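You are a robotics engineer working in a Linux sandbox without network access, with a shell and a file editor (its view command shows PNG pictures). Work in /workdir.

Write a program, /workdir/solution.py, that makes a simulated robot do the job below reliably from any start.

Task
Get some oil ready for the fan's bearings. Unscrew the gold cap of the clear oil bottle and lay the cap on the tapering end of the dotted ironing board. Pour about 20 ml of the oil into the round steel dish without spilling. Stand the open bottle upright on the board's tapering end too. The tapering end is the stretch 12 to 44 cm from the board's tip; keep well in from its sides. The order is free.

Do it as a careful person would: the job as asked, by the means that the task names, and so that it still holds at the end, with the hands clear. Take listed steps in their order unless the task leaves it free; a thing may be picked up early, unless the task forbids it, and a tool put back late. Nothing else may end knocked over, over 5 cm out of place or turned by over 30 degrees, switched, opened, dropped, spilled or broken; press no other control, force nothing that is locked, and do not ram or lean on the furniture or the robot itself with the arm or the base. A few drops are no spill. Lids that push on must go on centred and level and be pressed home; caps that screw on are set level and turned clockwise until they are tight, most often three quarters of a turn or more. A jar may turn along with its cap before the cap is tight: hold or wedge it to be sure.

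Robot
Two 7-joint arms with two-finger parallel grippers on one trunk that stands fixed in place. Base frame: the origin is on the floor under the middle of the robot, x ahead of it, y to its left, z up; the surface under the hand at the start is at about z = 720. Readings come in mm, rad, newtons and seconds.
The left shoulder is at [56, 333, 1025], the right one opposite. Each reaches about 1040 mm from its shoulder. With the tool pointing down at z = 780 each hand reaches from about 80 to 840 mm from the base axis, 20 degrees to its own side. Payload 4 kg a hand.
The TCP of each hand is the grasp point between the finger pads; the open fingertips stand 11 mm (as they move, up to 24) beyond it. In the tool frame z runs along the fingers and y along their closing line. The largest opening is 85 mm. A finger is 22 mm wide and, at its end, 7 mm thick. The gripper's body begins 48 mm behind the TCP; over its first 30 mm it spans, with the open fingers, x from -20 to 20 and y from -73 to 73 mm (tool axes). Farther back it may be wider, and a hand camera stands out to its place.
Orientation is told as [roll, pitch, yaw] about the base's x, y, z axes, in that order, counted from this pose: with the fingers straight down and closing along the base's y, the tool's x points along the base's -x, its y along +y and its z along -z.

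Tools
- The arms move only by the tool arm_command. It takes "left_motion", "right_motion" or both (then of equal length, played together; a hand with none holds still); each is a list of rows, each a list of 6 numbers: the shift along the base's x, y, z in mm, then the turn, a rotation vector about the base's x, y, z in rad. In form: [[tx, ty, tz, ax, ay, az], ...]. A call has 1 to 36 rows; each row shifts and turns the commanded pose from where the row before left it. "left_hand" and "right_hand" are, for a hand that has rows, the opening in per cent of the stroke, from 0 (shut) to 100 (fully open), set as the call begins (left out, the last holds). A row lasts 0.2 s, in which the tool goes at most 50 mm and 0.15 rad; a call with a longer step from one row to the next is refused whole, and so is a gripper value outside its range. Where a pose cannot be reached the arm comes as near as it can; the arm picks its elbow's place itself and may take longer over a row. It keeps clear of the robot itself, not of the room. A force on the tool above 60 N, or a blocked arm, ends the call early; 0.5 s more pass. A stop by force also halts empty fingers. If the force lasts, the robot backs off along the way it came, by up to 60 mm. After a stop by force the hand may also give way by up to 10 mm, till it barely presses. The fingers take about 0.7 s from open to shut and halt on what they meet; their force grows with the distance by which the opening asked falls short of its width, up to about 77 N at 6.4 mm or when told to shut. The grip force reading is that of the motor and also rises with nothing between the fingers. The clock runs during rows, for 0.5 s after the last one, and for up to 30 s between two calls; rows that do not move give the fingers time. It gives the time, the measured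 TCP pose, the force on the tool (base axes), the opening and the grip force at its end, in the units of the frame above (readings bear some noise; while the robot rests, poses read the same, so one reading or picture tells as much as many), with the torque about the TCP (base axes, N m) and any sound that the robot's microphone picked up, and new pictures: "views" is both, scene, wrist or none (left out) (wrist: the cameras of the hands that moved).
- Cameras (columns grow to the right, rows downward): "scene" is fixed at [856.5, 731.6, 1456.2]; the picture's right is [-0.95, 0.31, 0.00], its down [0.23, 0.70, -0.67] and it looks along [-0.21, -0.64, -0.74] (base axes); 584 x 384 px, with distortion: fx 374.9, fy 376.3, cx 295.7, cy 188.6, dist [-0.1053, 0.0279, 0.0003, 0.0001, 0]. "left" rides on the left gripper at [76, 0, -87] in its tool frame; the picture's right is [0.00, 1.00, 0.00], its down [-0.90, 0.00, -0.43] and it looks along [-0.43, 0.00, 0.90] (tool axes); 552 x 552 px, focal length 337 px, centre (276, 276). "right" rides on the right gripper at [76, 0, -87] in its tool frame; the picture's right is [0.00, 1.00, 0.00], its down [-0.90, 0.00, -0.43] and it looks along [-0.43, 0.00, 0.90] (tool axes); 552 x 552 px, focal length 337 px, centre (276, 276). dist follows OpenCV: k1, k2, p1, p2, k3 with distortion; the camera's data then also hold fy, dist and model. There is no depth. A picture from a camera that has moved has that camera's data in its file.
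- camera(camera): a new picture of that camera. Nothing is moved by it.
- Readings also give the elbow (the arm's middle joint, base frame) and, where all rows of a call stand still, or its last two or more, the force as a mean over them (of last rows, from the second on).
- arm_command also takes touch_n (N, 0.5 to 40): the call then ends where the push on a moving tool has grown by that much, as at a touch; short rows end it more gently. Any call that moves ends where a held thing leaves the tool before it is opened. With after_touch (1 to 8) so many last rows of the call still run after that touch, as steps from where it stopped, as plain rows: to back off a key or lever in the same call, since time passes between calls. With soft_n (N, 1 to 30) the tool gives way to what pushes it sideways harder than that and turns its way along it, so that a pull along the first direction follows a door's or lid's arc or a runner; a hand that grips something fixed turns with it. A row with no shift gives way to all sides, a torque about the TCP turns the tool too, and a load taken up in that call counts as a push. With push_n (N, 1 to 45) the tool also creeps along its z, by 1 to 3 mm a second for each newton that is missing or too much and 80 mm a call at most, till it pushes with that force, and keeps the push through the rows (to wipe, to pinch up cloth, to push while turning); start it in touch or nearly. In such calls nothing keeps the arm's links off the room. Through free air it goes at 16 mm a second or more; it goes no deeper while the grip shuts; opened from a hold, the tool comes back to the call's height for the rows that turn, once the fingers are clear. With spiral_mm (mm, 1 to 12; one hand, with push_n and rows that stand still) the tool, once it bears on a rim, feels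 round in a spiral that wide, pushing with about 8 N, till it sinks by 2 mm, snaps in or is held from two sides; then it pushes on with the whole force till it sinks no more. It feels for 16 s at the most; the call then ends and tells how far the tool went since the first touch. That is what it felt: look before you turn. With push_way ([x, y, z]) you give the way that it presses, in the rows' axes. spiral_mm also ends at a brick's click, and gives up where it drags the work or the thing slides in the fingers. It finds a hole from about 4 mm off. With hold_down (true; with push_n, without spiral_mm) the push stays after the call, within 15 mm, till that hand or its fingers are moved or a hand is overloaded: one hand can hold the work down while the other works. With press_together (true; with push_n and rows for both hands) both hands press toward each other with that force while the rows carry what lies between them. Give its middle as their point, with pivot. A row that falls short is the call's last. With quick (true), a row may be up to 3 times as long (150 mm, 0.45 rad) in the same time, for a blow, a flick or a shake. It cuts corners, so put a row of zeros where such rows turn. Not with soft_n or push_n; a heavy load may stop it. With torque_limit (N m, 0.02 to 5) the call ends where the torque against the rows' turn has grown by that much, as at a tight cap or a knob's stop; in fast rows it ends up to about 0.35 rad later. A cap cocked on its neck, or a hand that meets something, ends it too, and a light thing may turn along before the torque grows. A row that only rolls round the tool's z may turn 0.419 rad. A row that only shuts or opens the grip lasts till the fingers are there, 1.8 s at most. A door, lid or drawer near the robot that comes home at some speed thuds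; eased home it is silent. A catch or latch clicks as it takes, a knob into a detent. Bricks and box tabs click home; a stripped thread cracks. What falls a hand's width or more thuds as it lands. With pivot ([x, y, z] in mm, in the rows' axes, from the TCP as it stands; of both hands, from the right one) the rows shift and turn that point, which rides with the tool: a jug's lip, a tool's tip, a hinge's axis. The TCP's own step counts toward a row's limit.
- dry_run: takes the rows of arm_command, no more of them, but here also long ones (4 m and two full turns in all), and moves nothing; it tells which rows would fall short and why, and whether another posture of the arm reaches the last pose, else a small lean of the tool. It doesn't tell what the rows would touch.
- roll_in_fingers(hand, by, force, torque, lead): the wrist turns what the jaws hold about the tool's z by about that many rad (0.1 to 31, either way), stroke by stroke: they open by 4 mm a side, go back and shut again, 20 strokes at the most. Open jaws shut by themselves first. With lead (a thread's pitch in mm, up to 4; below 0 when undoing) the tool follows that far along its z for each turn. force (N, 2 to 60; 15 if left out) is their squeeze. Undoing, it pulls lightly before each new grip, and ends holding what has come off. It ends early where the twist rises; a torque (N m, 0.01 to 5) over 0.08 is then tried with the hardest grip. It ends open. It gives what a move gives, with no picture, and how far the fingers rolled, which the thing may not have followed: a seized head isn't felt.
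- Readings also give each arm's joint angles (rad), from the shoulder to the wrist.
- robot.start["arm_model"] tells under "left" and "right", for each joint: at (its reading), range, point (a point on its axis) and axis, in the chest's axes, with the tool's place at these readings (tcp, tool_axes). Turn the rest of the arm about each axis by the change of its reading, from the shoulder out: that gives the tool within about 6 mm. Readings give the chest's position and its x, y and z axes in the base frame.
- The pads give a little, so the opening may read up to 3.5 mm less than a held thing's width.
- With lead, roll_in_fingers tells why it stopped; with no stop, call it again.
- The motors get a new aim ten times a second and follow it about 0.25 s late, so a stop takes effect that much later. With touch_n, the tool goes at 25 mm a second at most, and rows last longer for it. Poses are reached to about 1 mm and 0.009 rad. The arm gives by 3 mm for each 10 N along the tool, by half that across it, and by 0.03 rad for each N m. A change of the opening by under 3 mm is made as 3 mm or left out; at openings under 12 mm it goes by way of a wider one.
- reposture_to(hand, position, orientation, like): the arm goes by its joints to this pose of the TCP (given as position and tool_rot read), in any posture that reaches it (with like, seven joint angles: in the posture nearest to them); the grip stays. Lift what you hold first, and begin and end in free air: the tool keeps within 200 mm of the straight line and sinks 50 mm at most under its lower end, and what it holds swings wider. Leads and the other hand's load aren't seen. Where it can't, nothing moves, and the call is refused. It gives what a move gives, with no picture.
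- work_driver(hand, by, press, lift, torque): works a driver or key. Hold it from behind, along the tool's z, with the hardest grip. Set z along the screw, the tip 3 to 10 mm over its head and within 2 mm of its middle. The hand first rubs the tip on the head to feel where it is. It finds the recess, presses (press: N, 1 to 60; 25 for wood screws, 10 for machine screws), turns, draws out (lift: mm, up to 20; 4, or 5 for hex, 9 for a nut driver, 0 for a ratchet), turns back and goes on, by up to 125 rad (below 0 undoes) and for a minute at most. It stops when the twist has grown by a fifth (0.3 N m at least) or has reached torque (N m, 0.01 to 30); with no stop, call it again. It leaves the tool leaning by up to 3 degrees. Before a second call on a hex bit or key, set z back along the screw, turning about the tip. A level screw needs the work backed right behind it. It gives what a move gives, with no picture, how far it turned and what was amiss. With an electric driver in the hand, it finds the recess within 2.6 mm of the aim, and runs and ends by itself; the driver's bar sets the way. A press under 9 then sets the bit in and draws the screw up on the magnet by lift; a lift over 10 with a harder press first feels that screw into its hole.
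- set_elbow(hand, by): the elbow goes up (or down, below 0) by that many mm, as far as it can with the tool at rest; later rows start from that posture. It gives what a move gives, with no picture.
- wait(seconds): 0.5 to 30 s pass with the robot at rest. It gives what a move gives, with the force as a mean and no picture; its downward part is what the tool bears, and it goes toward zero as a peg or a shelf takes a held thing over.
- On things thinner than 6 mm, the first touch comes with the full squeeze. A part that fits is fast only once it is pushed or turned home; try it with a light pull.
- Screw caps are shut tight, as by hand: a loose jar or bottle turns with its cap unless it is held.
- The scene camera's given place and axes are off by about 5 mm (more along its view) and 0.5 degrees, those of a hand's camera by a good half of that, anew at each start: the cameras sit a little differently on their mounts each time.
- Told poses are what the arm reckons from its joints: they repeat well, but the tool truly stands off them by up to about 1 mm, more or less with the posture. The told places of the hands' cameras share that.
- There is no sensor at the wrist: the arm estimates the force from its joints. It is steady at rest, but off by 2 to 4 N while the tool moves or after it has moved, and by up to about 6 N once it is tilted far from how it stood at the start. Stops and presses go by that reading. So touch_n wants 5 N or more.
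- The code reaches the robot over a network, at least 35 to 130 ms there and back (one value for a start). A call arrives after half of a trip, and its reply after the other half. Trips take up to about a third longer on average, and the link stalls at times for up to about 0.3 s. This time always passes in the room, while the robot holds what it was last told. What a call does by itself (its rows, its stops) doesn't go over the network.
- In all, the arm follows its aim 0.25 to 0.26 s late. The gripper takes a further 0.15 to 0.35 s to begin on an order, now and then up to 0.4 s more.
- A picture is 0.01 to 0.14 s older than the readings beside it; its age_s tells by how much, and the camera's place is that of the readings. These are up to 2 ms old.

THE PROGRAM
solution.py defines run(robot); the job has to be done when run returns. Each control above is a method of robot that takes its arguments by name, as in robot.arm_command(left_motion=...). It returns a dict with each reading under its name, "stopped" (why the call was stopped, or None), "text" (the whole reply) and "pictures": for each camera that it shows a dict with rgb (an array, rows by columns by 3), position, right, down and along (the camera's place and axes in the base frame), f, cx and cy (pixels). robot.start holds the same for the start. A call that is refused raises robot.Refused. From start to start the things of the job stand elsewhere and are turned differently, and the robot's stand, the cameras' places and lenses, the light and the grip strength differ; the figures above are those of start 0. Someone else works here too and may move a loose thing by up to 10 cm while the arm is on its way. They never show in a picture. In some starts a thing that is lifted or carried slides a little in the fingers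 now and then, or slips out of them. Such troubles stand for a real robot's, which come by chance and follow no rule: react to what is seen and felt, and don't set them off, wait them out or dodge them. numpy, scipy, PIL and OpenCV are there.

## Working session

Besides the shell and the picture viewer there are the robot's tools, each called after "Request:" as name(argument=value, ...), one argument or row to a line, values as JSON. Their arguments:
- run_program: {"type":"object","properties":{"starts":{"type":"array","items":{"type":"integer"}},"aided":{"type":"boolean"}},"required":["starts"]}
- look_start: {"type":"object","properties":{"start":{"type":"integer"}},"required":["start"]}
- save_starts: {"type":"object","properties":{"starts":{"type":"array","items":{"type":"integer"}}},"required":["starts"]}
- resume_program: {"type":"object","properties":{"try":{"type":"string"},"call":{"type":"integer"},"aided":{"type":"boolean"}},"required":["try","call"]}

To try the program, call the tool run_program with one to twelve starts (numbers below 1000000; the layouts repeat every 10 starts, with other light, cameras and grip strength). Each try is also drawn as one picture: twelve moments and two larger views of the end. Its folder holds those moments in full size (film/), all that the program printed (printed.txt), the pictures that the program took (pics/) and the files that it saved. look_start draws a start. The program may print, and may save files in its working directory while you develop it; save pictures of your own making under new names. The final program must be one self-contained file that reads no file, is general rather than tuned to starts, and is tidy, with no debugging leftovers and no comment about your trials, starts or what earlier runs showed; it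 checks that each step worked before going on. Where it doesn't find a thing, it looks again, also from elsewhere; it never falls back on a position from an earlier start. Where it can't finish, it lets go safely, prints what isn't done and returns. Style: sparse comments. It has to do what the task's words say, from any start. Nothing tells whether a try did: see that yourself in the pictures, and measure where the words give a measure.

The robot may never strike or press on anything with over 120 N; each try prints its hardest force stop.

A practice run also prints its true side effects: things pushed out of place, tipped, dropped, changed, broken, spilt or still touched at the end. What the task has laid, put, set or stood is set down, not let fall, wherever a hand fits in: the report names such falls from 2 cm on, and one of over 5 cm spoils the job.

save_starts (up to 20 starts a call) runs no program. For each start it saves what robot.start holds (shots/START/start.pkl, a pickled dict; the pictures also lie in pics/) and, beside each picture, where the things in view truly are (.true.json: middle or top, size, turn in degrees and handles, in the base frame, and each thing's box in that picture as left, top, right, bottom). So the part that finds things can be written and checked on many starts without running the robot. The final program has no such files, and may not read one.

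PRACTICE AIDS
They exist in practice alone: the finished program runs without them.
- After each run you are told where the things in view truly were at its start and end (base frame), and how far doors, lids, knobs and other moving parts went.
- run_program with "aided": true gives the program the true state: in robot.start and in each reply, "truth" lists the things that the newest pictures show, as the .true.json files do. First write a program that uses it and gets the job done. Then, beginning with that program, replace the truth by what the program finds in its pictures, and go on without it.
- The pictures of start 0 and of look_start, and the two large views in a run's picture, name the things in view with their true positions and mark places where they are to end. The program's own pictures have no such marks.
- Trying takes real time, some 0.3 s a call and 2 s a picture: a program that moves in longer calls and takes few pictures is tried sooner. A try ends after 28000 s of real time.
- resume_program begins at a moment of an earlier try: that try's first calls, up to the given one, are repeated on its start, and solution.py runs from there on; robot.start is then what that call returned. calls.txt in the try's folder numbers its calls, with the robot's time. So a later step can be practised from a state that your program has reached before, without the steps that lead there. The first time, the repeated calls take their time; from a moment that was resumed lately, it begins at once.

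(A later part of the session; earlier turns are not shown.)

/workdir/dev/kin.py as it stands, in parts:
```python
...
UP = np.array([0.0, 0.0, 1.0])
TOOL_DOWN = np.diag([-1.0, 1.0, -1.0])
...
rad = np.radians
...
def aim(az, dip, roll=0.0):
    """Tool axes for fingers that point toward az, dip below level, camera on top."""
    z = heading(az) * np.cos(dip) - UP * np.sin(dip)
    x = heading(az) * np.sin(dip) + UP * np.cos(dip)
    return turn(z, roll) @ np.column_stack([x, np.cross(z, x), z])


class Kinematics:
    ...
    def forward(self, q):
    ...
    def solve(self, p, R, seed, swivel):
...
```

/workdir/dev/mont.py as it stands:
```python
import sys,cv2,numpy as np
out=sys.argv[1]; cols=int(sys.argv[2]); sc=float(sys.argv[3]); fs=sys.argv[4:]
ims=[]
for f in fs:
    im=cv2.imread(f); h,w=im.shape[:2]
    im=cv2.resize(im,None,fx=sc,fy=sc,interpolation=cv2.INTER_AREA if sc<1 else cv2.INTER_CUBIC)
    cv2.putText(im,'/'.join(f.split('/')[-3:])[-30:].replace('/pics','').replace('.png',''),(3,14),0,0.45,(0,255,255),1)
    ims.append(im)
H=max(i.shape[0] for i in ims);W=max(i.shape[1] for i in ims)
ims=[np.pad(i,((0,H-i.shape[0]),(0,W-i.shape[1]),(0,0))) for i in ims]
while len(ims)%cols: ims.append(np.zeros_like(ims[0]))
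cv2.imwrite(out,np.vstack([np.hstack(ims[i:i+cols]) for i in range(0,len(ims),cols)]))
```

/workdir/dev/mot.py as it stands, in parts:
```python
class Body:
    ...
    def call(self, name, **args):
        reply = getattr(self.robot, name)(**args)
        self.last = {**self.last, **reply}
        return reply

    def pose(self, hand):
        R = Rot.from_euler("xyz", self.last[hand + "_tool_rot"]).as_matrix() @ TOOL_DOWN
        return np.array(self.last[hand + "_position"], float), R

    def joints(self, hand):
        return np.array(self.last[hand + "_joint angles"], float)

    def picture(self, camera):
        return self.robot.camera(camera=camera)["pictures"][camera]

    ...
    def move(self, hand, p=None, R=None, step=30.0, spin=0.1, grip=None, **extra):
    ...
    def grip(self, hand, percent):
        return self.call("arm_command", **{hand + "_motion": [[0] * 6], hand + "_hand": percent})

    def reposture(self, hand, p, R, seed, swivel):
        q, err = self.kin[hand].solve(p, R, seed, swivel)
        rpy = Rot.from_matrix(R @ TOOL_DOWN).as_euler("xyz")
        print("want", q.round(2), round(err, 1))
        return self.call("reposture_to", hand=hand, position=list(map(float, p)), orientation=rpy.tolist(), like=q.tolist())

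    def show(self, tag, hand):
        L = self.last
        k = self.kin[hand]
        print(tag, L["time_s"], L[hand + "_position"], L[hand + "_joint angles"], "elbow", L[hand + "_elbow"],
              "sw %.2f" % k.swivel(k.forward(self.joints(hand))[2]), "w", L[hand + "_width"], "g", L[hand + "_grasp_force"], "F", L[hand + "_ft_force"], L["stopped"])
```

```bash
cd /workdir/runs/; cat $(ls -d *_start8 | tail -1)/printed.txt | sed 's/ w 8.*F/ F/'
```

```text
start fan 18 0.0 [525.5, 341.8, 1010.3] [-0.614, 0.593, -1.007, 1.442, 0.503, 1.379, 2.731] elbow [244.0, 470.1, 1376.9] sw 0.59 F [0.0, 0.0, 0.0] None
in fan -5 2.3 [559.8, 199.5, 1059.8] [-0.194, 0.661, -0.944, 1.121, 0.522, 1.592, 2.519] elbow [308.1, 387.0, 1360.0] sw 0.64 F [2.1, 0.0, -2.3] None
want [ 0.45  0.91  0.73  0.68 -0.67  1.23  0.26] 0.0
survey fan 23 9.8 [810.2, 150.3, 1029.5] [0.431, 0.904, 0.674, 0.682, -0.616, 1.22, 0.243] elbow [365.0, 196.9, 1281.8] sw -0.55 F [1.4, -0.8, -1.0] None
still fan 23 10.7 [810.2, 150.2, 1029.7] [0.431, 0.904, 0.674, 0.682, -0.616, 1.222, 0.243] elbow [365.0, 196.9, 1281.8] sw -0.55 F [1.3, 0.1, -0.9] None
small fan 24 11.5 [807.9, 149.3, 1028.4] [0.438, 0.897, 0.672, 0.703, -0.614, 1.21, 0.246] elbow [362.9, 194.8, 1284.1] sw -0.54 F [3.4, -0.9, 0.0] None
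small fan 25 12.3 [805.9, 149.5, 1026.4] [0.445, 0.89, 0.672, 0.726, -0.613, 1.196, 0.253] elbow [360.1, 194.0, 1285.9] sw -0.54 F [0.8, -0.1, 0.2] None
small fan 26 13.2 [804.1, 149.8, 1023.6] [0.45, 0.887, 0.672, 0.745, -0.613, 1.185, 0.258] elbow [359.0, 193.0, 1288.1] sw -0.54 F [1.4, -0.3, -0.1] None
5 small fan 30 14.8 [794.0, 149.5, 1013.7] [0.478, 0.859, 0.668, 0.84, -0.607, 1.126, 0.283] elbow [348.1, 188.1, 1296.9] sw -0.52 F [1.1, 1.4, 0.3] None
5 small fan 34 16.4 [784.3, 149.9, 1003.6] [0.503, 0.834, 0.663, 0.927, -0.604, 1.07, 0.305] elbow [339.1, 185.0, 1304.0] sw -0.50 F [1.8, -1.3, -1.3] None
5 small fan 36 18.2 [773.7, 149.8, 994.3] [0.524, 0.812, 0.66, 1.005, -0.602, 1.019, 0.325] elbow [330.0, 181.9, 1311.0] sw -0.49 F [1.9, -0.7, -1.7] None
want [ 0.68  1.18  0.67  1.54  0.15 -0.7  -0.73] 0.0
low fan 55 24.1 [850.0, 100.3, 849.5] [0.67, 1.168, 0.646, 1.543, 0.129, -0.691, -0.691] elbow [368.8, 93.9, 1186.2] sw -0.58 F [0.0, -2.3, -2.3] None
small fan 55 24.9 [850.2, 100.1, 848.6] [0.67, 1.169, 0.646, 1.541, 0.127, -0.693, -0.689] elbow [369.0, 93.9, 1185.1] sw -0.58 F [-0.6, -1.7, -0.7] None
small fan 55 25.7 [850.0, 100.3, 846.0] [0.67, 1.175, 0.646, 1.539, 0.124, -0.695, -0.688] elbow [370.1, 93.2, 1183.0] sw -0.58 F [-0.6, -1.6, -1.0] None
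small fan 55 26.5 [849.9, 100.2, 843.8] [0.668, 1.18, 0.644, 1.539, 0.12, -0.698, -0.688] elbow [369.8, 93.1, 1180.9] sw -0.58 F [-0.8, -3.2, -1.2] None
5 small fan 54 28.1 [849.7, 99.9, 853.8] [0.668, 1.157, 0.642, 1.545, 0.134, -0.686, -0.688] elbow [368.0, 95.0, 1190.1] sw -0.57 F [-1.2, -1.0, -2.3] None
5 small fan 54 29.7 [849.9, 99.9, 863.8] [0.667, 1.134, 0.639, 1.548, 0.148, -0.672, -0.686] elbow [365.0, 98.2, 1198.9] sw -0.56 F [-1.1, -1.1, -2.7] None
5 small fan 53 31.3 [849.9, 99.8, 873.6] [0.668, 1.115, 0.642, 1.552, 0.164, -0.66, -0.695] elbow [361.9, 100.0, 1205.9] sw -0.55 F [-1.1, -0.9, -1.6] None
5 side fan 43 33.1 [850.1, 149.7, 874.3] [0.583, 1.1, 0.637, 1.6, 0.253, -0.747, -0.717] elbow [377.9, 128.1, 1213.2] sw -0.54 F [-0.8, -2.6, -0.1] None
5 side fan 30 34.7 [850.2, 199.7, 873.9] [0.489, 1.089, 0.63, 1.634, 0.339, -0.827, -0.731] elbow [393.9, 160.0, 1217.1] sw -0.54 F [0.0, -2.0, -3.2] None
5 side fan 16 36.3 [849.5, 248.5, 873.5] [0.396, 1.086, 0.634, 1.649, 0.424, -0.901, -0.752] elbow [408.0, 191.0, 1217.0] sw -0.54 F [-0.5, -0.9, -0.7] None
```

```bash
cd /workdir/runs/004_start8; ls film; python3 - <<'EOF'
import cv2,glob,numpy as np
fs=sorted(glob.glob('film/*.png'))
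ims=[]
for f in [fs[i] for i in (0,1,2,3,5,7,9,11)]:
    im=cv2.imread(f); h,w=im.shape[:2]
    c=im[:int(h*.42),:int(w*.56)]
    c=cv2.resize(c,(800,int(800*c.shape[0]/c.shape[1])),interpolation=cv2.INTER_CUBIC)
    cv2.putText(c,f,(3,14),0,0.5,(0,255,255),1); ims.append(c)
print(im.shape)
cv2.imwrite('/workdir/dev/m.png',np.vstack([np.hstack(ims[i:i+2]) for i in range(0,8,2)]))
EOF
```

```text
00_0s.png
01_10s.png
02_10s.png
03_16s.png
04_24s.png
05_24s.png
06_30s.png
07_30s.png
08_36s.png
09_36s.png
10_36s.png
11_36s.png
(400, 640, 3)
```

View /workdir/dev/m.png

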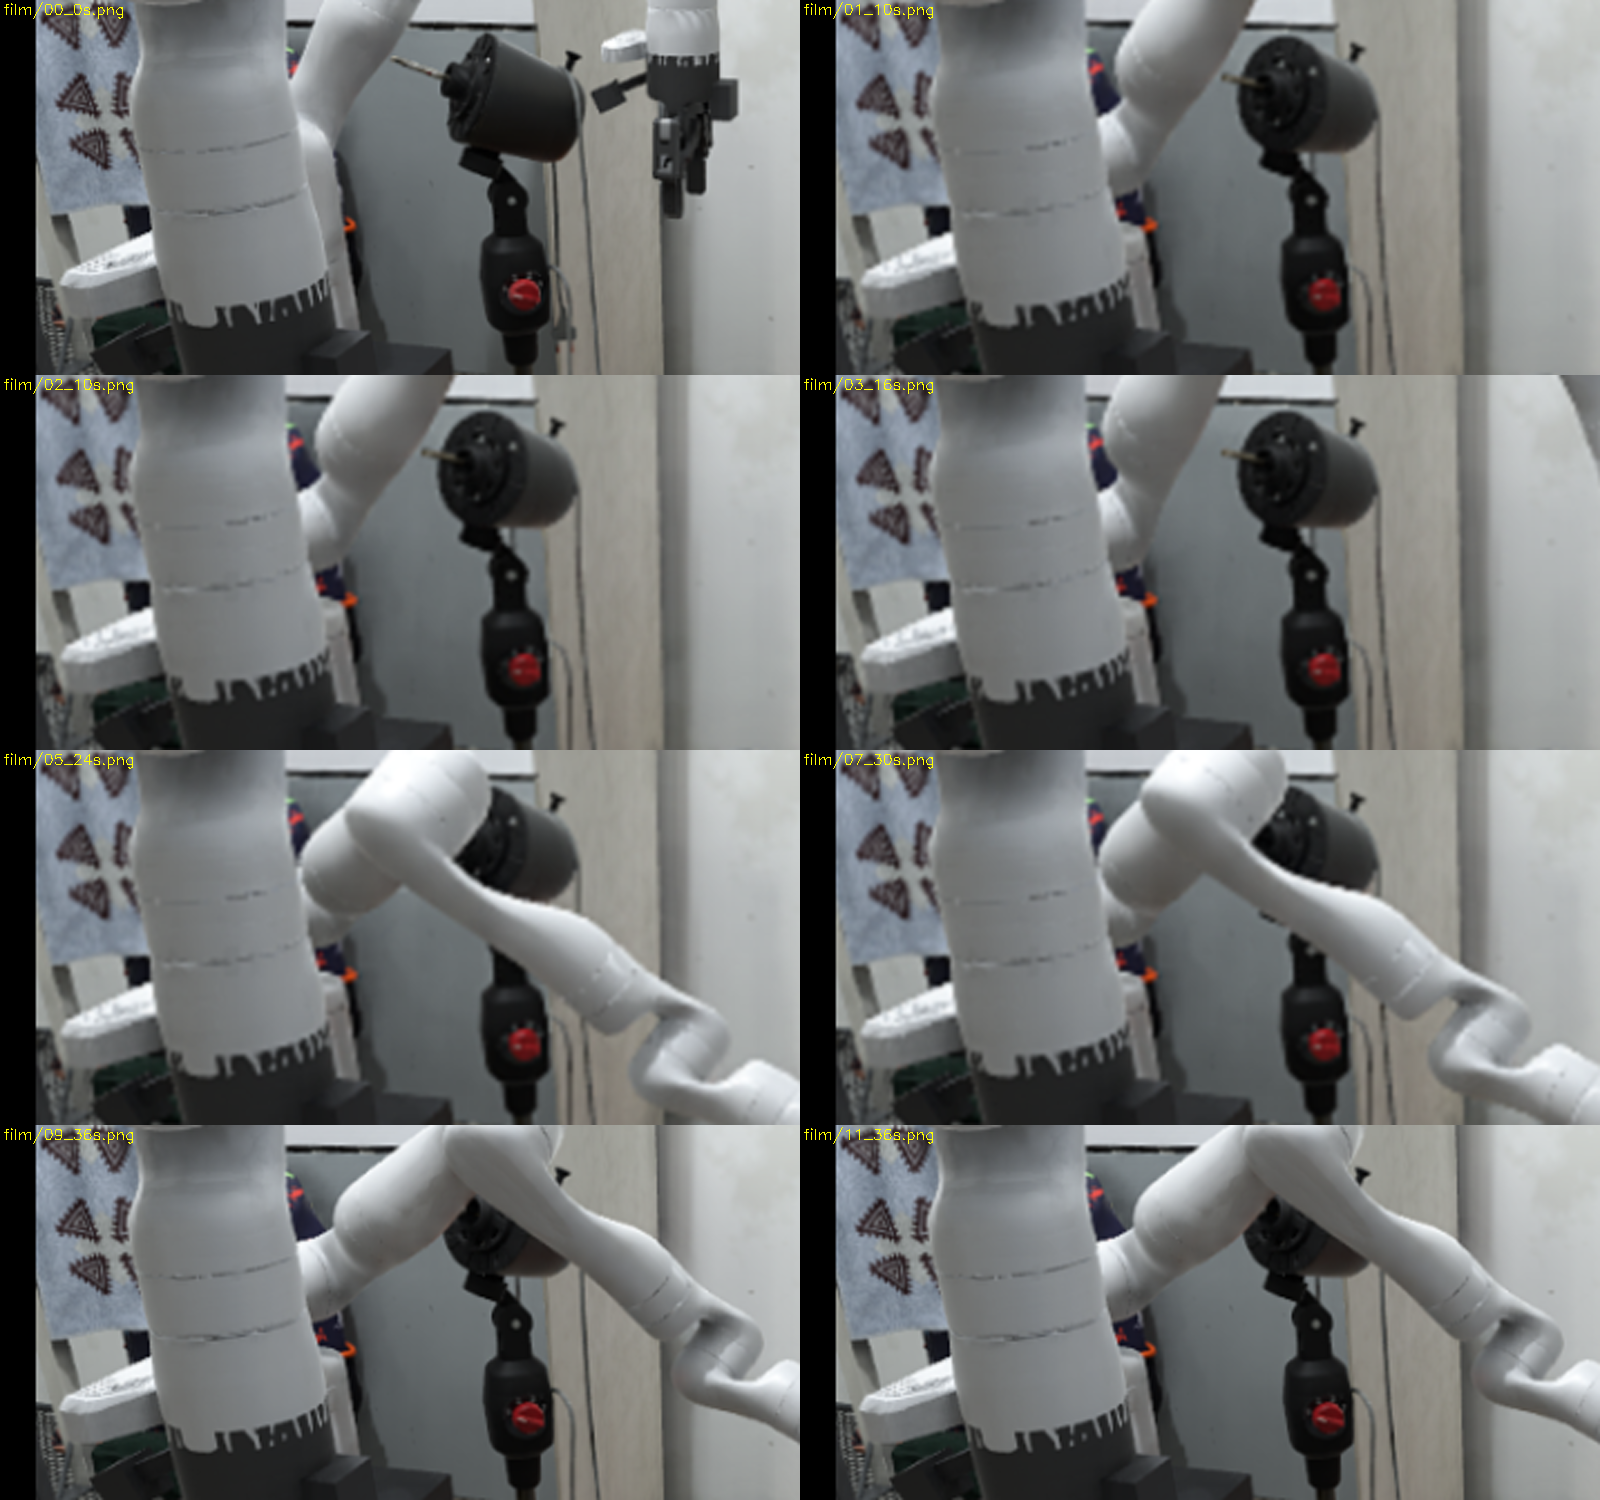

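```bash
cd /workdir/runs/003_start0; python3 - <<'EOF'
import cv2,glob,numpy as np
ims=[]
for f,(x,y) in [('009',(280,150)),('012',(277,300)),('017',(277,300))]:
    im=cv2.imread(f'pics/{f}_left.png')
    ims.append(cv2.resize(im[y:y+250 if f=='009' else y+250,x-70:x+70][:250],None,fx=4,fy=4,interpolation=cv2.INTER_CUBIC))
cv2.imwrite('/workdir/dev/m.png',np.hstack(ims))
EOF
```

```text
(no output)
```

View /workdir/dev/m.png

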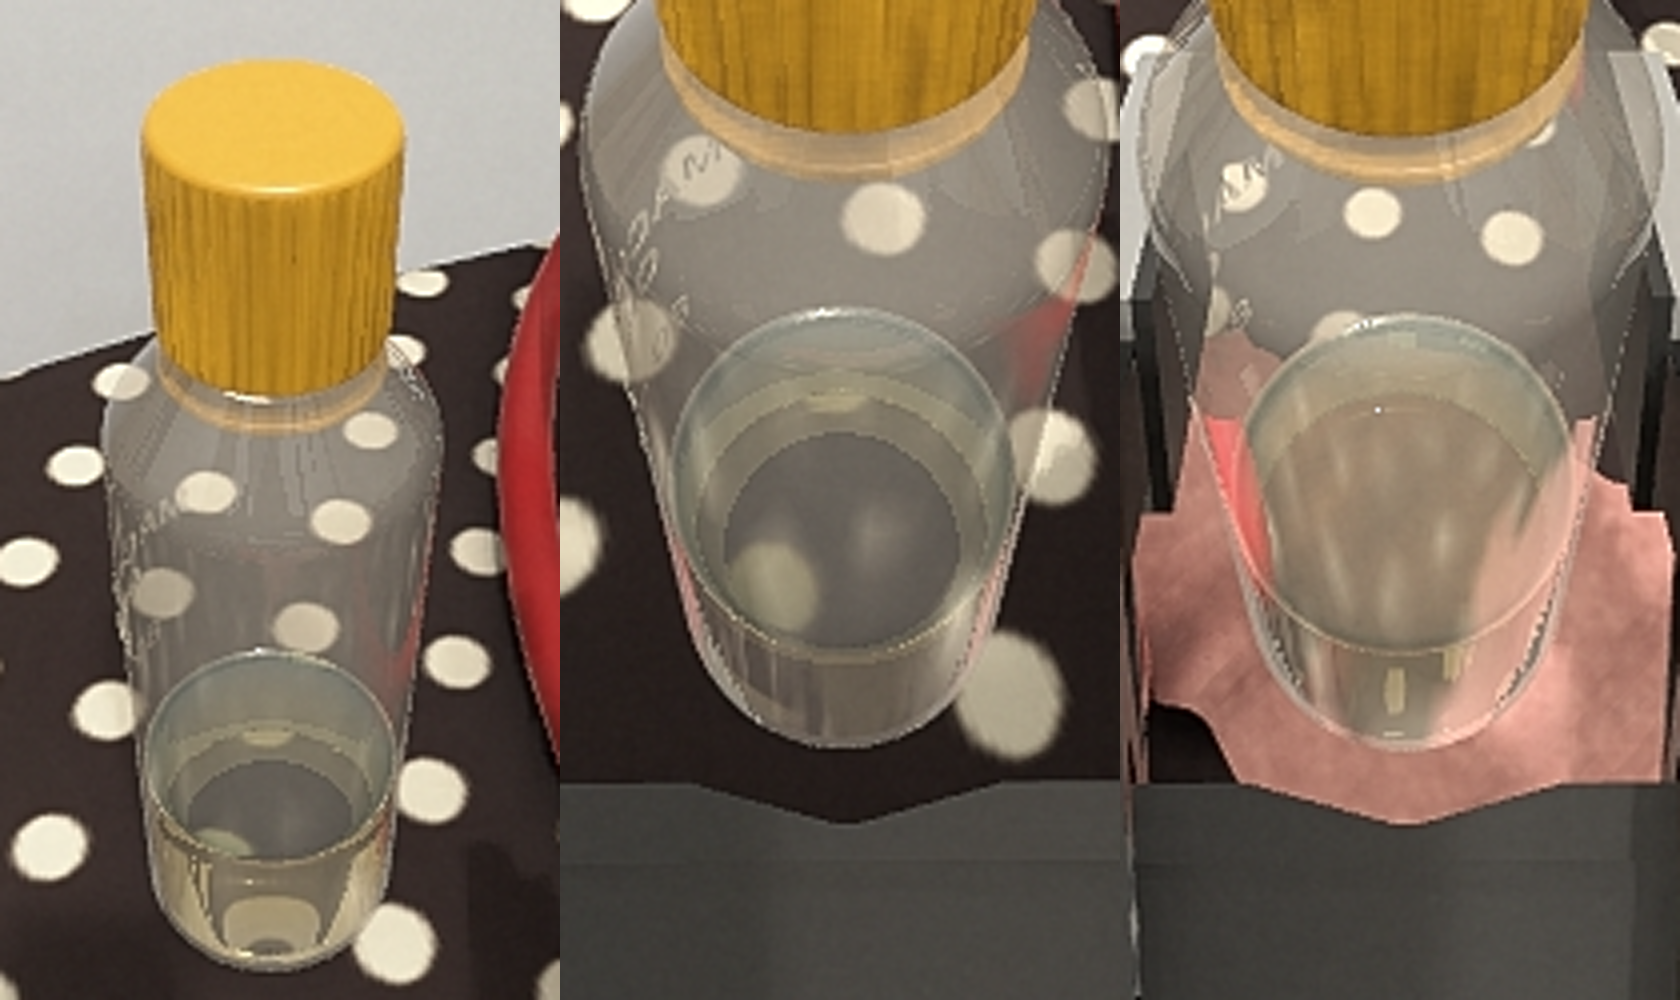

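```bash
cd /workdir/dev; cat >> mot.py <<'EOF'

    def go_joints(self, hand, q):
        p, R, _, _ = self.kin[hand].forward(q)
        rpy = Rot.from_matrix(R @ TOOL_DOWN).as_euler("xyz")
        return self.call("reposture_to", hand=hand, position=p.tolist(), orientation=rpy.tolist(), like=list(map(float, q)))
EOF
cat > t2.py <<'EOF'
from kin import *
import pickle,time
np.set_printoptions(precision=2,suppress=True,linewidth=160)
d=pickle.load(open('../shots/0/start.pkl','rb'))
K=Kinematics(d,'left');KR=Kinematics(d,'right')
for q in ([0.6,0.2,0.5,1.3,-0.3,1.1,0.3],[0.6,0.2,0.4,1.5,0,0.6,0.],):
    p,R,pts,_=K.forward(q);print(p,R[:,2],pts[3],pts[5])
for p,az,dip,sw in [((760,150,1050),-0.1,64,-0.9),((760,150,1050),-0.1,55,-0.9),((932,9,785),-0.1,12,-0.9),((932,9,785),-0.3,12,-0.9),((720,0,850),-0.6,12,-0.7),((720,0,850),-0.3,12,-0.7),((1003,49,785),-0.2,12,-1.2),((1003,49,785),-0.1,12,-1.2),((1003,49,785),-0.29,12,-1.2)]:
    q,e=K.solve(np.array(p,float),aim(az,rad(dip)),[0.5,1.2,0.6,1.2,0,0.9 if dip>40 else -0.6,-0.6],sw)
    print(p,az,dip,q,round(e,1),K.forward(q)[2][[3,5]].round())
for p,R in [((720,-130,790),aim(rad(80),0)),((700,-200,800),aim(rad(70),rad(10))),((720,0,910),aim(rad(200),rad(90))),((700,0,910),aim(rad(200),rad(90))),((680,0,910),aim(rad(200),rad(90)))]:
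  for seed in ([0,1.0,0,1.5,0,1,0],[0,1.0,0,1.5,1.5,-1,0],[0,1.0,0,1.5,-1.5,-1,1.5]):
    q,e=KR.solve(np.array(p,float),R,seed,-0.3)
    print(p,q,round(e,1),KR.forward(q)[2][[3,5]].round().ravel())
EOF
python3 t2.py
```

```text
[ 602.56  167.9  1209.94] [ 0.51 -0.24 -0.83] [ 134.99  286.32 1436.44] [ 445.02  243.03 1465.53]
[ 671.38  185.31 1198.57] [ 0.75 -0.11 -0.65] [ 134.37  286.41 1436.55] [ 439.18  218.36 1400.52]
(760, 150, 1050) -0.1 64 [ 0.7   0.87  1.15  0.93 -0.88  1.26  0.24] 0.0 [[ 315.  128. 1292.]
 [ 625.  164. 1328.]]
(760, 150, 1050) -0.1 55 [ 0.84  0.83  1.23  1.2  -0.99  1.01  0.39] 0.0 [[ 276.  101. 1304.]
 [ 583.  168. 1303.]]
(932, 9, 785) -0.1 12 [ 0.78  1.58  0.88  0.92 -0.78 -0.35 -0.29] 0.0 [[ 364.   39. 1016.]
 [ 631.   39.  849.]]
(932, 9, 785) -0.3 12 [ 0.71  1.56  0.88  1.   -0.17 -0.55 -0.79] 0.0 [[ 383.   61. 1023.]
 [ 643.   99.  849.]]
(720, 0, 850) -0.6 12 [ 0.86  1.24  0.74  1.86  0.17 -1.28 -0.72] 0.0 [[ 327.   33. 1158.]
 [ 470.  171.  914.]]
(720, 0, 850) -0.3 12 [ 1.06  1.24  0.74  1.85 -0.26 -0.96 -0.64] 0.0 [[ 261.  -15. 1157.]
 [ 431.   90.  914.]]
(1003, 49, 785) -0.2 12 [ 0.58  1.71  1.17  0.61 -0.3  -0.24 -0.96] 0.0 [[412. 109. 961.]
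 [706. 109. 849.]]
(1003, 49, 785) -0.1 12 [ 0.6   1.72  1.18  0.55 -1.07 -0.12 -0.23] 0.0 [[407. 102. 957.]
 [702.  79. 849.]]
(1003, 49, 785) -0.29 12 [ 0.55  1.71  1.17  0.62 -0.08 -0.36 -1.15] 0.0 [[419. 121. 961.]
 [713. 136. 849.]]
(720, -130, 790) [-0.28  1.56 -0.26  0.93 -1.34  1.43  2.46] 0.0 [ 463. -450. 1030.  666. -435.  790.]
(720, -130, 790) [-0.28  1.56 -0.26  0.92  1.81 -1.43 -0.68] 0.0 [ 463. -450. 1030.  666. -435.  790.]
(720, -130, 790) [-0.28  1.56 -0.26  0.92  1.81 -1.43 -0.68] 0.0 [ 463. -450. 1030.  666. -435.  790.]
(700, -200, 800) [-0.43  1.35 -0.27  1.32 -1.33  1.2   2.61] 0.0 [ 430. -507. 1120.  596. -486.  854.]
(700, -200, 800) [-0.43  1.35 -0.27  1.31  1.8  -1.2  -0.53] 0.0 [ 430. -506. 1120.  596. -486.  854.]
(700, -200, 800) [-0.43  1.35 -0.28  1.31  1.81 -1.19 -0.54] 0.0 [ 429. -507. 1120.  596. -486.  854.]
(720, 0, 910) [ 0.65  1.27  1.52  0.4  -1.42  1.76 -3.  ] 29.8 [ 389.  -95. 1142.  686.  -23. 1214.]
(720, 0, 910) [ 0.47  1.27  0.19  0.08  2.96 -1.74 -0.1 ] 20.2 [ 421. -153. 1149.  694.  -13. 1215.]
(720, 0, 910) [ 0.46  1.27 -0.14  0.08 -3.   -1.73 -0.12] 20.3 [ 423. -157. 1148.  694.  -13. 1215.]
(700, 0, 910) [ 0.68  1.27  1.51  0.44 -1.4   1.78 -3.  ] 19.2 [ 381.  -85. 1144.  679.  -15. 1216.]
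(700, 0, 910) [ 0.48  1.27  0.14  0.08  3.   -1.77 -0.12] 8.1 [ 419. -149. 1150.  690.   -5. 1218.]
(700, 0, 910) [ 0.47  1.27 -0.14  0.08 -3.   -1.77 -0.13] 8.2 [ 421. -153. 1150.  690.   -5. 1218.]
(680, 0, 910) [ 0.71  1.25  1.46  0.48 -1.33  1.79 -3.  ] 9.0 [ 371.  -76. 1151.  670.   -7. 1218.]
(680, 0, 910) [ 0.51  1.19  0.15  0.27  3.   -1.69 -0.12] 0.1 [ 404. -146. 1182.  680.    0. 1220.]
(680, 0, 910) [ 0.46  1.2  -0.24  0.26 -2.92 -1.69 -0.17] 0.0 [ 413. -161. 1180.  680.    0. 1220.]
```

```bash
cd /workdir/dev; cat > e3.py <<'EOF'


def run(robot):
    b = Body(robot)
    T = {t["name"]: t for t in robot.start["truth"]}
    bottle = np.array(T["oil bottle"]["centre"]); bottle[2] = 720
    b.move("right", np.array([540.0, -380, 1060]))
    b.show("R", "right")
    q = b.joints("left"); q[1] = 0.2
    b.go_joints("left", q); b.show("raised", "left")
    b.go_joints("left", [0.7, 0.2, 0.5, 1.4, -0.3, 0.9, 0.3]); b.show("swung", "left")
    b.reposture("left", np.array([760.0, 150, 1050]), aim(-0.1, rad(60)), b.joints("left"), -0.9)
    b.show("survey", "left")
    b.picture("left")
    az = np.arctan2(bottle[1] - 333, bottle[0] - 56)
    R = aim(az, rad(12))
    g = bottle + UP * 68
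    b.reposture("left", g - 110 * R[:, 2] + UP * 60, R, [0.5, 1.2, 0.6, 1.2, 0, -0.6, -0.6], -0.8)
    b.show("pre", "left")
    b.move("left", g - 60 * R[:, 2], R)
    b.show("pre2", "left")
    b.move("left", g, R, step=15)
    b.show("at", "left")
    r = b.grip("left", 38)
    b.move("left", g + UP * 60, R, step=15)
    b.show("lift", "left")
    H = np.array([670.0, -80, 868])
    b.move("left", H, aim(rad(-30), rad(12)))
    b.show("hold", "left")
    b.picture("left")
    b.reposture("right", np.array([600.0, -220, 790+50]), aim(rad(60), rad(5)), [0, 1.0, 0, 1.5, 1.5, -1, 0], -0.3)
    b.show("side", "right")
    b.picture("right")
    b.move("right", np.array([500.0, -200, 830]), aim(rad(55), rad(0)))
    b.show("side", "right")
    b.picture("right")
    b.picture("scene")
    cap = H + UP * (124 - 68)
    Rr = aim(rad(60), rad(90))
    b.move("right", np.array([540.0, -250, 960]), aim(rad(55), rad(40)))
    b.reposture("right", cap + [-20, -60, 60], Rr, [0.3, 1.0, 0, 0.8, 0, 1.5, 0], -0.3)
    b.show("above", "right")
    b.grip("right", 50)
    b.picture("right"); b.picture("left")
    b.move("right", cap + UP * 45, Rr)
    print(robot.dry_run(right_motion=[[0, 0, -45, 0, 0, 0]] + [[0, 0, 0, 0, 0, 0.4]] * 8)["text"][:800])
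    print(robot.dry_run(right_motion=[[0, 0, -45, 0, 0, 0]] + [[0, 0, 0, 0, 0, -0.4]] * 8)["text"][:800])
    b.move("right", cap + UP * 10, Rr, step=10)
    b.show("on", "right")
    b.picture("right"); b.picture("left"); b.picture("scene")
EOF
cat kin.py model.py mot.py e3.py > ../solution.py
cat > last.sh <<'EOF'
#!/bin/bash
ls -d /workdir/runs/*_start${1:-*} | tail -1
EOF
chmod +x last.sh
```

```text
(no output)
```

Request:
run_program(
  starts=[0],
  aided=true,
)

```text
start 0: the program ran to its end; ended at 64 s after 29 calls; force stops 0; side effects: oil bottle is still touched; picture: runs/005_start0/film.png
truly, at the start (base frame, mm): oil bottle middle [932.0, 9.0, 786.0], turned 148.0 degrees; ironing board nose top [845.0, 290.0, 720.0], turned -90.0 degrees; steel parts dish middle [908.0, 239.0, 733.0], turned -128.0 degrees; fan motor middle [303.0, 541.0, 1073.0], turned to -0.0 degrees (shut -42.0, open 42.0); tilt neck middle [271.0, 517.0, 996.0], turned to 25.0 degrees (shut 0.0, open 25.0); motor cover middle [247.0, 499.0, 1106.0], turned -53.0 degrees; speed dial middle [313.0, 486.0, 861.0], turned to 0.0 degrees (shut 0.0, open 135.0); fan column middle [284.0, 525.0, 772.0], slid to -0.0 (shut -100.0, open 150.0); fan cord middle [357.0, 542.0, 749.0]; pink rag middle [769.0, 26.0, 722.0], its own corners [[694.0, 15.0, 720.0], [745.0, -42.0, 721.0], [835.0, 40.0, 720.0], [801.0, 91.0, 720.0]], 100% lying open; rim ring clip middle [644.0, -416.0, 727.0], turned to 80.0 degrees (shut 0.0, open 80.0); grease tin lid middle [790.0, 95.0, 737.0], turned -90.0 degrees; small oil cup middle [520.0, -450.0, 734.0], turned -90.0 degrees; grease tin middle [790.0, 95.0, 730.0], turned -90.0 degrees; fan plug middle [308.0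, 613.0, 761.0], turned -160.0 degrees; oil bottle cap middle [932.0, 9.0, 844.0], turned 148.0 degrees
truly, at the end (base frame, mm): oil bottle middle [670.0, -79.0, 867.0], turned 138.0 degrees; ironing board nose top [845.0, 290.0, 720.0], turned -90.0 degrees; steel parts dish middle [908.0, 239.0, 733.0], turned -128.0 degrees; oil bottle cap middle [670.0, -80.0, 925.0], turned 138.0 degrees; pink rag middle [769.0, 26.0, 722.0], its own corners [[694.0, 15.0, 720.0], [745.0, -42.0, 721.0], [835.0, 40.0, 720.0], [801.0, 91.0, 720.0]], 100% lying open; grease tin lid middle [790.0, 95.0, 737.0], turned -90.0 degrees; grease tin middle [790.0, 95.0, 730.0], turned -90.0 degrees; fan propeller middle [889.0, -311.0, 756.0], turned -40.0 degrees; front guard middle [888.0, -295.0, 756.0], turned -90.0 degrees; rim ring middle [885.0, -290.0, 727.0], turned -90.0 degrees; cross-head screwdriver middle [782.0, 321.0, 733.0], turned 76.0 degrees; small oil cup middle [520.0, -450.0, 734.0], turned -90.0 degrees
truly, parts that move: fan motor turns from -42 (shut) to 42 (open) degrees: -0 at the start, -0 to -0 on the way, -0 at the end; tilt neck turns from 0 (shut) to 25 (open) degrees: 25 at the start, 25 to 25 on the way, 25 at the end; speed dial turns from 0 (shut) to 135 (open) degrees: 0 at the start, 0 to 0 on the way, 0 at the end; fan column slides from -100 (shut) to 150 (open) mm: -0 at the start, -0 to -0 on the way, -0 at the end; rim ring clip turns from 0 (shut) to 80 (open) degrees: 80 at the start, 80 to 80 on the way, 80 at the end
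R 3.0 [539.8, -380.9, 1059.5] [-0.483, 0.49, -0.637, 1.265, 0.284, 1.473, 3.018] elbow [230.2, -427.0, 1397.9] sw -0.36 w 85.1 g 0.1 F [1.4, 0.2, -0.4] None
raised 4.8 [421.4, 294.6, 1143.0] [-0.885, 0.202, -1.553, 1.613, 0.627, 1.527, 2.445] elbow [101.0, 398.0, 1437.9] sw 0.30 w 85.1 g 0.1 F [-0.1, 0.4, 0.4] None
swung 11.8 [613.5, 120.0, 1195.9] [0.67, 0.197, 0.463, 1.4, -0.29, 0.897, 0.298] elbow [131.1, 281.8, 1437.1] sw -0.12 w 85.1 g 0.0 F [1.5, -0.3, 0.4] None
want [ 0.77  0.85  1.19  1.06 -0.92  1.14  0.31] 0.0
survey 14.5 [759.8, 149.6, 1050.1] [0.754, 0.824, 1.121, 1.066, -0.869, 1.114, 0.288] elbow [294.1, 123.0, 1305.9] sw -0.84 w 85.1 g 0.1 F [1.4, -0.1, 0.9] None
want [ 0.83  1.28  0.85  1.59  0.05 -0.9  -0.84] 0.0
pre 21.6 [830.9, 45.9, 870.8] [0.801, 1.251, 0.782, 1.585, 0.038, -0.895, -0.766] elbow [343.9, 46.8, 1153.0] sw -0.73 w 85.1 g 0.1 F [2.2, 0.3, 2.0] None
pre2 23.9 [877.2, 30.9, 801.4] [0.73, 1.435, 0.761, 1.318, -0.04, -0.813, -0.756] elbow [375.9, 56.9, 1077.9] sw -0.77 w 85.1 g 0.0 F [1.2, 0.8, 2.2] None
at 26.9 [932.2, 8.0, 788.0] [0.654, 1.525, 0.771, 1.002, -0.051, -0.616, -0.759] elbow [398.1, 80.0, 1039.0] sw -0.78 w 85.1 g 0.0 F [1.5, 1.5, 1.9] None
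lift 30.4 [931.9, 9.6, 848.5] [0.66, 1.395, 0.738, 1.082, 0.052, -0.592, -0.787] elbow [391.9, 81.2, 1094.0] sw -0.72 w 37.7 g 44.4 F [0.7, 0.5, 0.9] None
hold 34.1 [670.3, -78.9, 867.4] [1.129, 1.19, 0.745, 1.895, -0.086, -1.059, -0.675] elbow [234.0, -20.9, 1176.9] sw -0.68 w 37.7 g 44.5 F [2.8, 1.1, 0.3] None
want [-0.59  1.23 -0.28  1.86  1.56 -1.22 -0.06] 0.0
side 45.8 [600.1, -220.6, 840.2] [-0.602, 1.229, -0.297, 1.861, 1.567, -1.199, -0.061] elbow [383.2, -558.8, 1168.0] sw -0.32 w 85.1 g 0.1 F [3.3, -1.3, -2.1] None
side 47.6 [500.3, -199.7, 830.4] [-0.693, 1.389, -0.284, 2.18, 1.485, -1.307, 0.421] elbow [375.1, -598.0, 1103.0] sw -0.37 w 85.1 g 0.1 F [3.4, -2.7, -2.4] None
want [ 0.19  0.84 -0.35  0.81  0.26  1.52  0.61] 0.0
above 59.0 [650.1, -140.2, 983.9] [0.183, 0.84, -0.346, 0.813, 0.251, 1.518, 0.613] elbow [368.0, -279.0, 1307.0] sw -0.30 w 85.1 g 0.1 F [1.6, -0.9, -1.0] None
right hand would fall short: row 9 (row 9: joint 7 at its end (1 is at the shoulder); short by 0.0 mm and 0.384 rad; another posture of the arm reaches the last pose)
every row is in reach
on 63.9 [670.5, -79.9, 934.3] [0.293, 0.983, -0.319, 0.67, 0.265, 1.511, 0.559] elbow [395.8, -234.0, 1260.3] sw -0.31 w 42.5 g 0.0 F [0.5, 0.1, 0.3] None
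```

```bash
cd $(/workdir/dev/last.sh); cat printed.txt | sed 's/ w 8.*F/ F/' | cut -c1-400; ls pics/*.png | xargs; python3 /workdir/dev/mont.py /workdir/dev/m.png 3 1 $(ls pics/*.png | tail -9)
```

```text
R 3.0 [539.8, -380.9, 1059.5] [-0.483, 0.49, -0.637, 1.265, 0.284, 1.473, 3.018] elbow [230.2, -427.0, 1397.9] sw -0.36 F [1.4, 0.2, -0.4] None
raised 4.8 [421.4, 294.6, 1143.0] [-0.885, 0.202, -1.553, 1.613, 0.627, 1.527, 2.445] elbow [101.0, 398.0, 1437.9] sw 0.30 F [-0.1, 0.4, 0.4] None
swung 11.8 [613.5, 120.0, 1195.9] [0.67, 0.197, 0.463, 1.4, -0.29, 0.897, 0.298] elbow [131.1, 281.8, 1437.1] sw -0.12 F [1.5, -0.3, 0.4] None
want [ 0.77  0.85  1.19  1.06 -0.92  1.14  0.31] 0.0
survey 14.5 [759.8, 149.6, 1050.1] [0.754, 0.824, 1.121, 1.066, -0.869, 1.114, 0.288] elbow [294.1, 123.0, 1305.9] sw -0.84 F [1.4, -0.1, 0.9] None
want [ 0.83  1.28  0.85  1.59  0.05 -0.9  -0.84] 0.0
pre 21.6 [830.9, 45.9, 870.8] [0.801, 1.251, 0.782, 1.585, 0.038, -0.895, -0.766] elbow [343.9, 46.8, 1153.0] sw -0.73 F [2.2, 0.3, 2.0] None
pre2 23.9 [877.2, 30.9, 801.4] [0.73, 1.435, 0.761, 1.318, -0.04, -0.813, -0.756] elbow [375.9, 56.9, 1077.9] sw -0.77 F [1.2, 0.8, 2.2] None
at 26.9 [932.2, 8.0, 788.0] [0.654, 1.525, 0.771, 1.002, -0.051, -0.616, -0.759] elbow [398.1, 80.0, 1039.0] sw -0.78 F [1.5, 1.5, 1.9] None
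lift 30.4 [931.9, 9.6, 848.5] [0.66, 1.395, 0.738, 1.082, 0.052, -0.592, -0.787] elbow [391.9, 81.2, 1094.0] sw -0.72 w 37.7 g 44.4 F [0.7, 0.5, 0.9] None
hold 34.1 [670.3, -78.9, 867.4] [1.129, 1.19, 0.745, 1.895, -0.086, -1.059, -0.675] elbow [234.0, -20.9, 1176.9] sw -0.68 w 37.7 g 44.5 F [2.8, 1.1, 0.3] None
want [-0.59  1.23 -0.28  1.86  1.56 -1.22 -0.06] 0.0
side 45.8 [600.1, -220.6, 840.2] [-0.602, 1.229, -0.297, 1.861, 1.567, -1.199, -0.061] elbow [383.2, -558.8, 1168.0] sw -0.32 F [3.3, -1.3, -2.1] None
side 47.6 [500.3, -199.7, 830.4] [-0.693, 1.389, -0.284, 2.18, 1.485, -1.307, 0.421] elbow [375.1, -598.0, 1103.0] sw -0.37 F [3.4, -2.7, -2.4] None
want [ 0.19  0.84 -0.35  0.81  0.26  1.52  0.61] 0.0
above 59.0 [650.1, -140.2, 983.9] [0.183, 0.84, -0.346, 0.813, 0.251, 1.518, 0.613] elbow [368.0, -279.0, 1307.0] sw -0.30 F [1.6, -0.9, -1.0] None
right hand would fall short: row 9 (row 9: joint 7 at its end (1 is at the shoulder); short by 0.0 mm and 0.384 rad; another posture of the arm reaches the last pose)
every row is in reach
on 63.9 [670.5, -79.9, 934.3] [0.293, 0.983, -0.319, 0.67, 0.265, 1.511, 0.559] elbow [395.8, -234.0, 1260.3] sw -0.31 w 42.5 g 0.0 F [0.5, 0.1, 0.3] None
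pics/000_left.png pics/000_right.png pics/000_scene.png pics/006_left.png pics/016_left.png pics/019_right.png pics/021_right.png pics/022_scene.png pics/027_right.png pics/028_left.png pics/033_right.png pics/034_left.png pics/035_scene.png
```

View /workdir/dev/m.png

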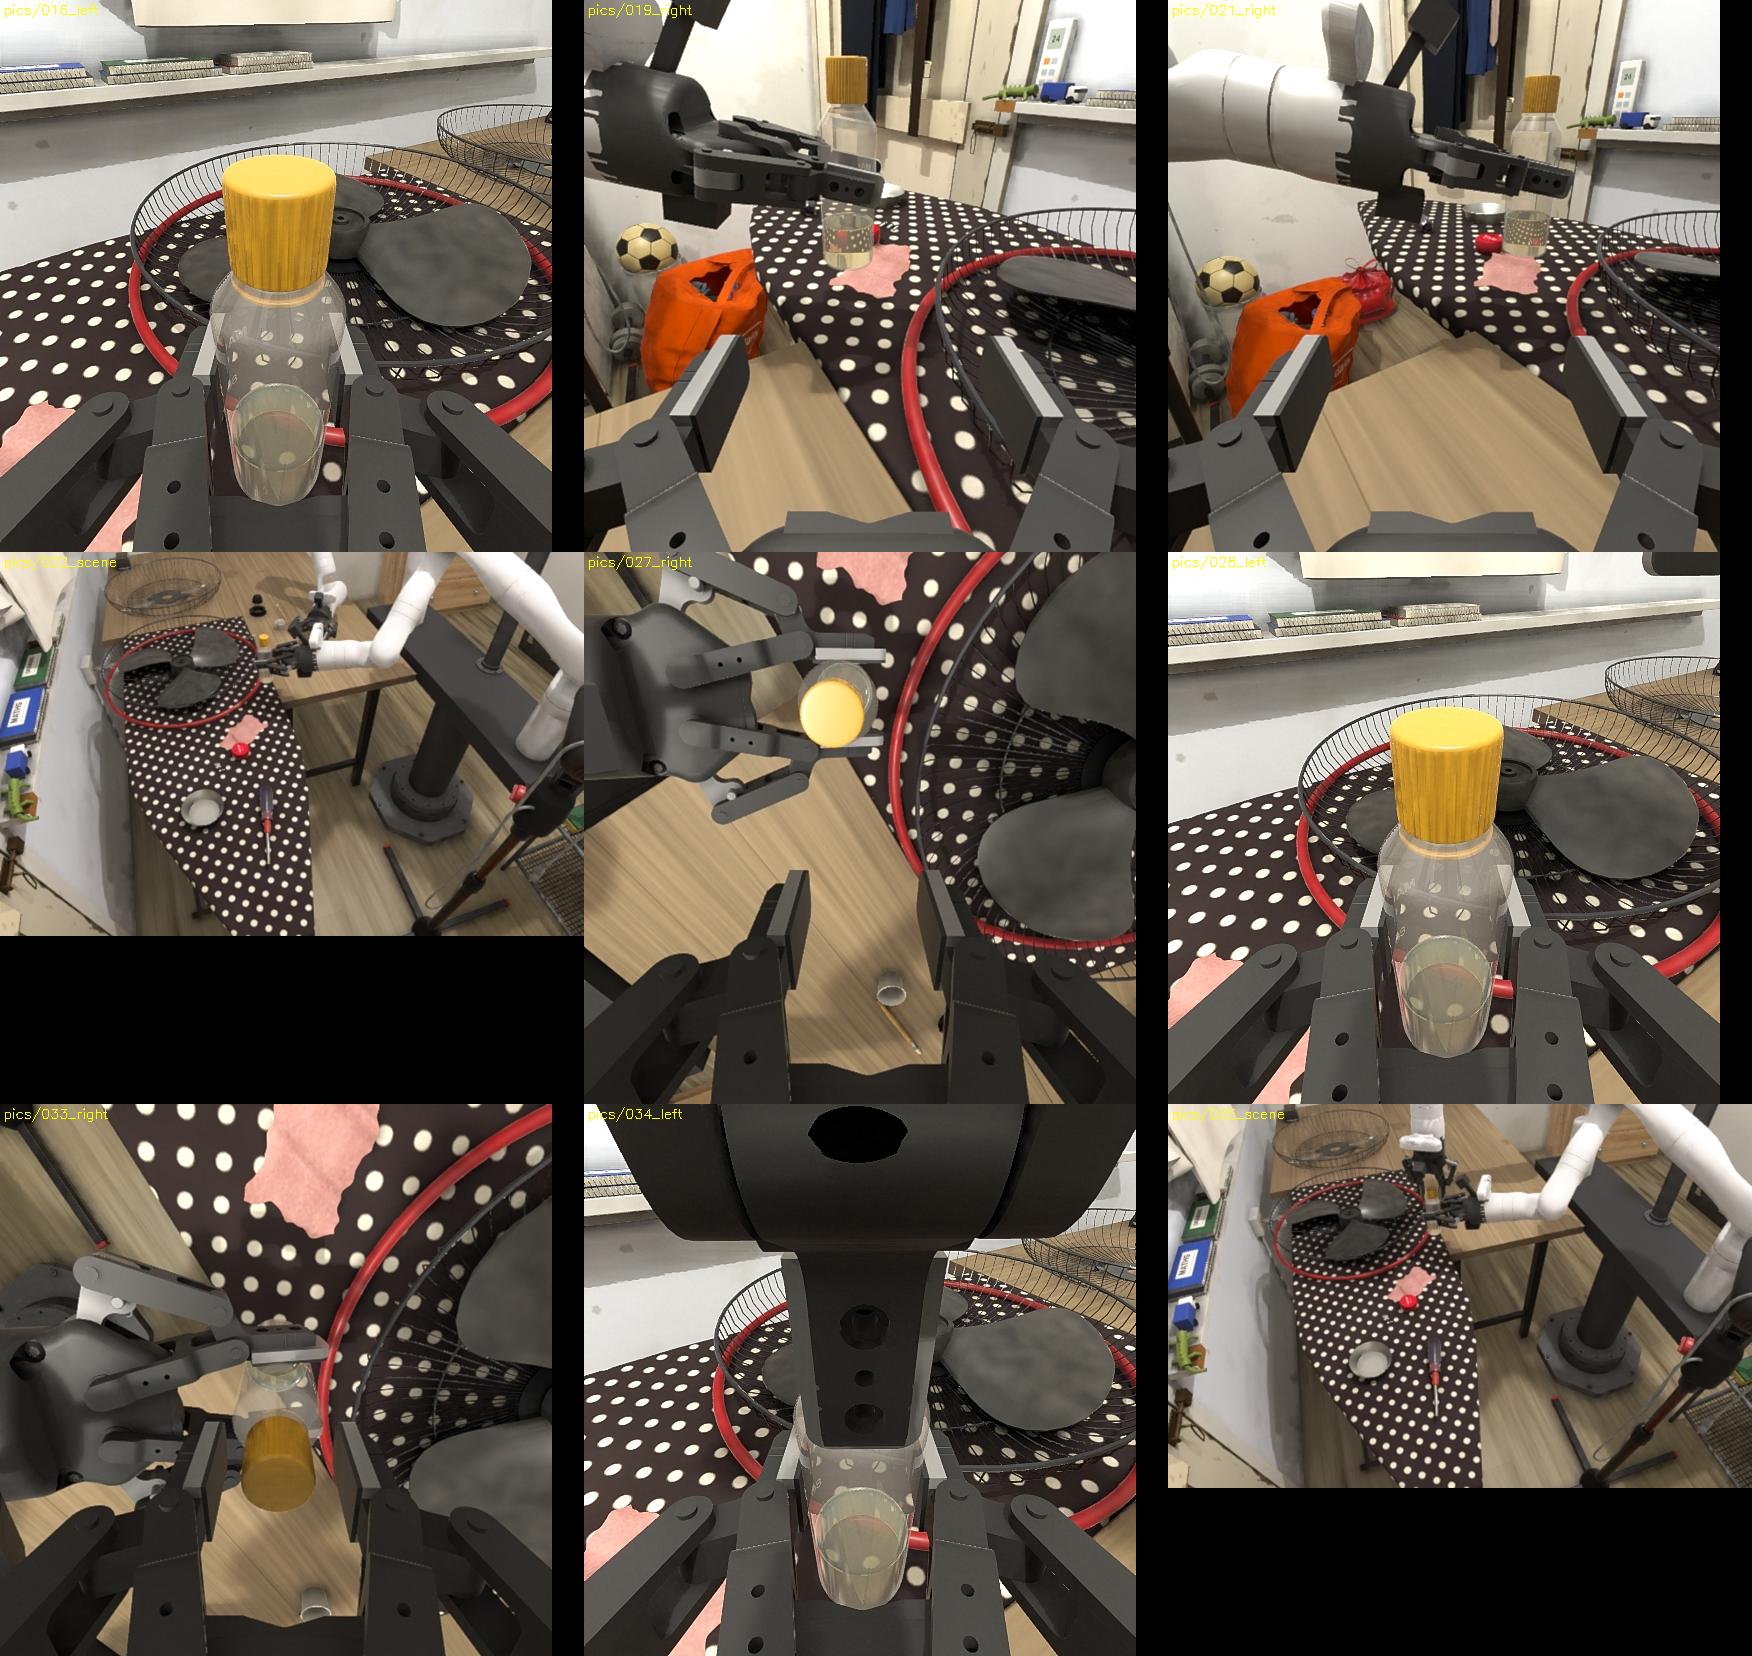

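```bash
cd /workdir/dev; cat > e4.py <<'EOF'


def brief(r):
    return " | ".join(l for l in r["text"].split("\n") if not l.startswith(("chest", "left_joint", "left_elbow", "right_elbow")))


def run(robot):
    b = Body(robot)
    print([k for k in robot.start])
    b.call("wait", seconds=0.5)
    for i in range(3):
        r = b.call("roll_in_fingers", hand="right", by=-6.3, force=30, lead=-3, torque=1.0)
        print(brief(r)); print({k: v for k, v in r.items() if k not in ("text", "pictures", "truth") and not k.startswith(("left_", "right_", "chest"))})
        r = robot.camera(camera="right")
        print([t for t in r["truth"] if "bottle" in t["name"]])
        if b.last["right_grasp_force"] > 5:
            break
    p, R = b.pose("right")
    b.move("right", p + UP * 30, step=8)
    b.show("up", "right")
    r = robot.camera(camera="right"); b.picture("left")
    print([t for t in r["truth"] if "bottle" in t["name"]])
EOF
cat kin.py model.py mot.py e4.py > ../solution.py; tail -8 ../runs/005_start0/calls.txt
```

```text
22 60.5 s camera
23 62.0 s arm_command
24 62.1 s dry_run
25 62.1 s dry_run
26 63.9 s arm_command
27 63.9 s camera
28 64.0 s camera
29 64.0 s camera
```

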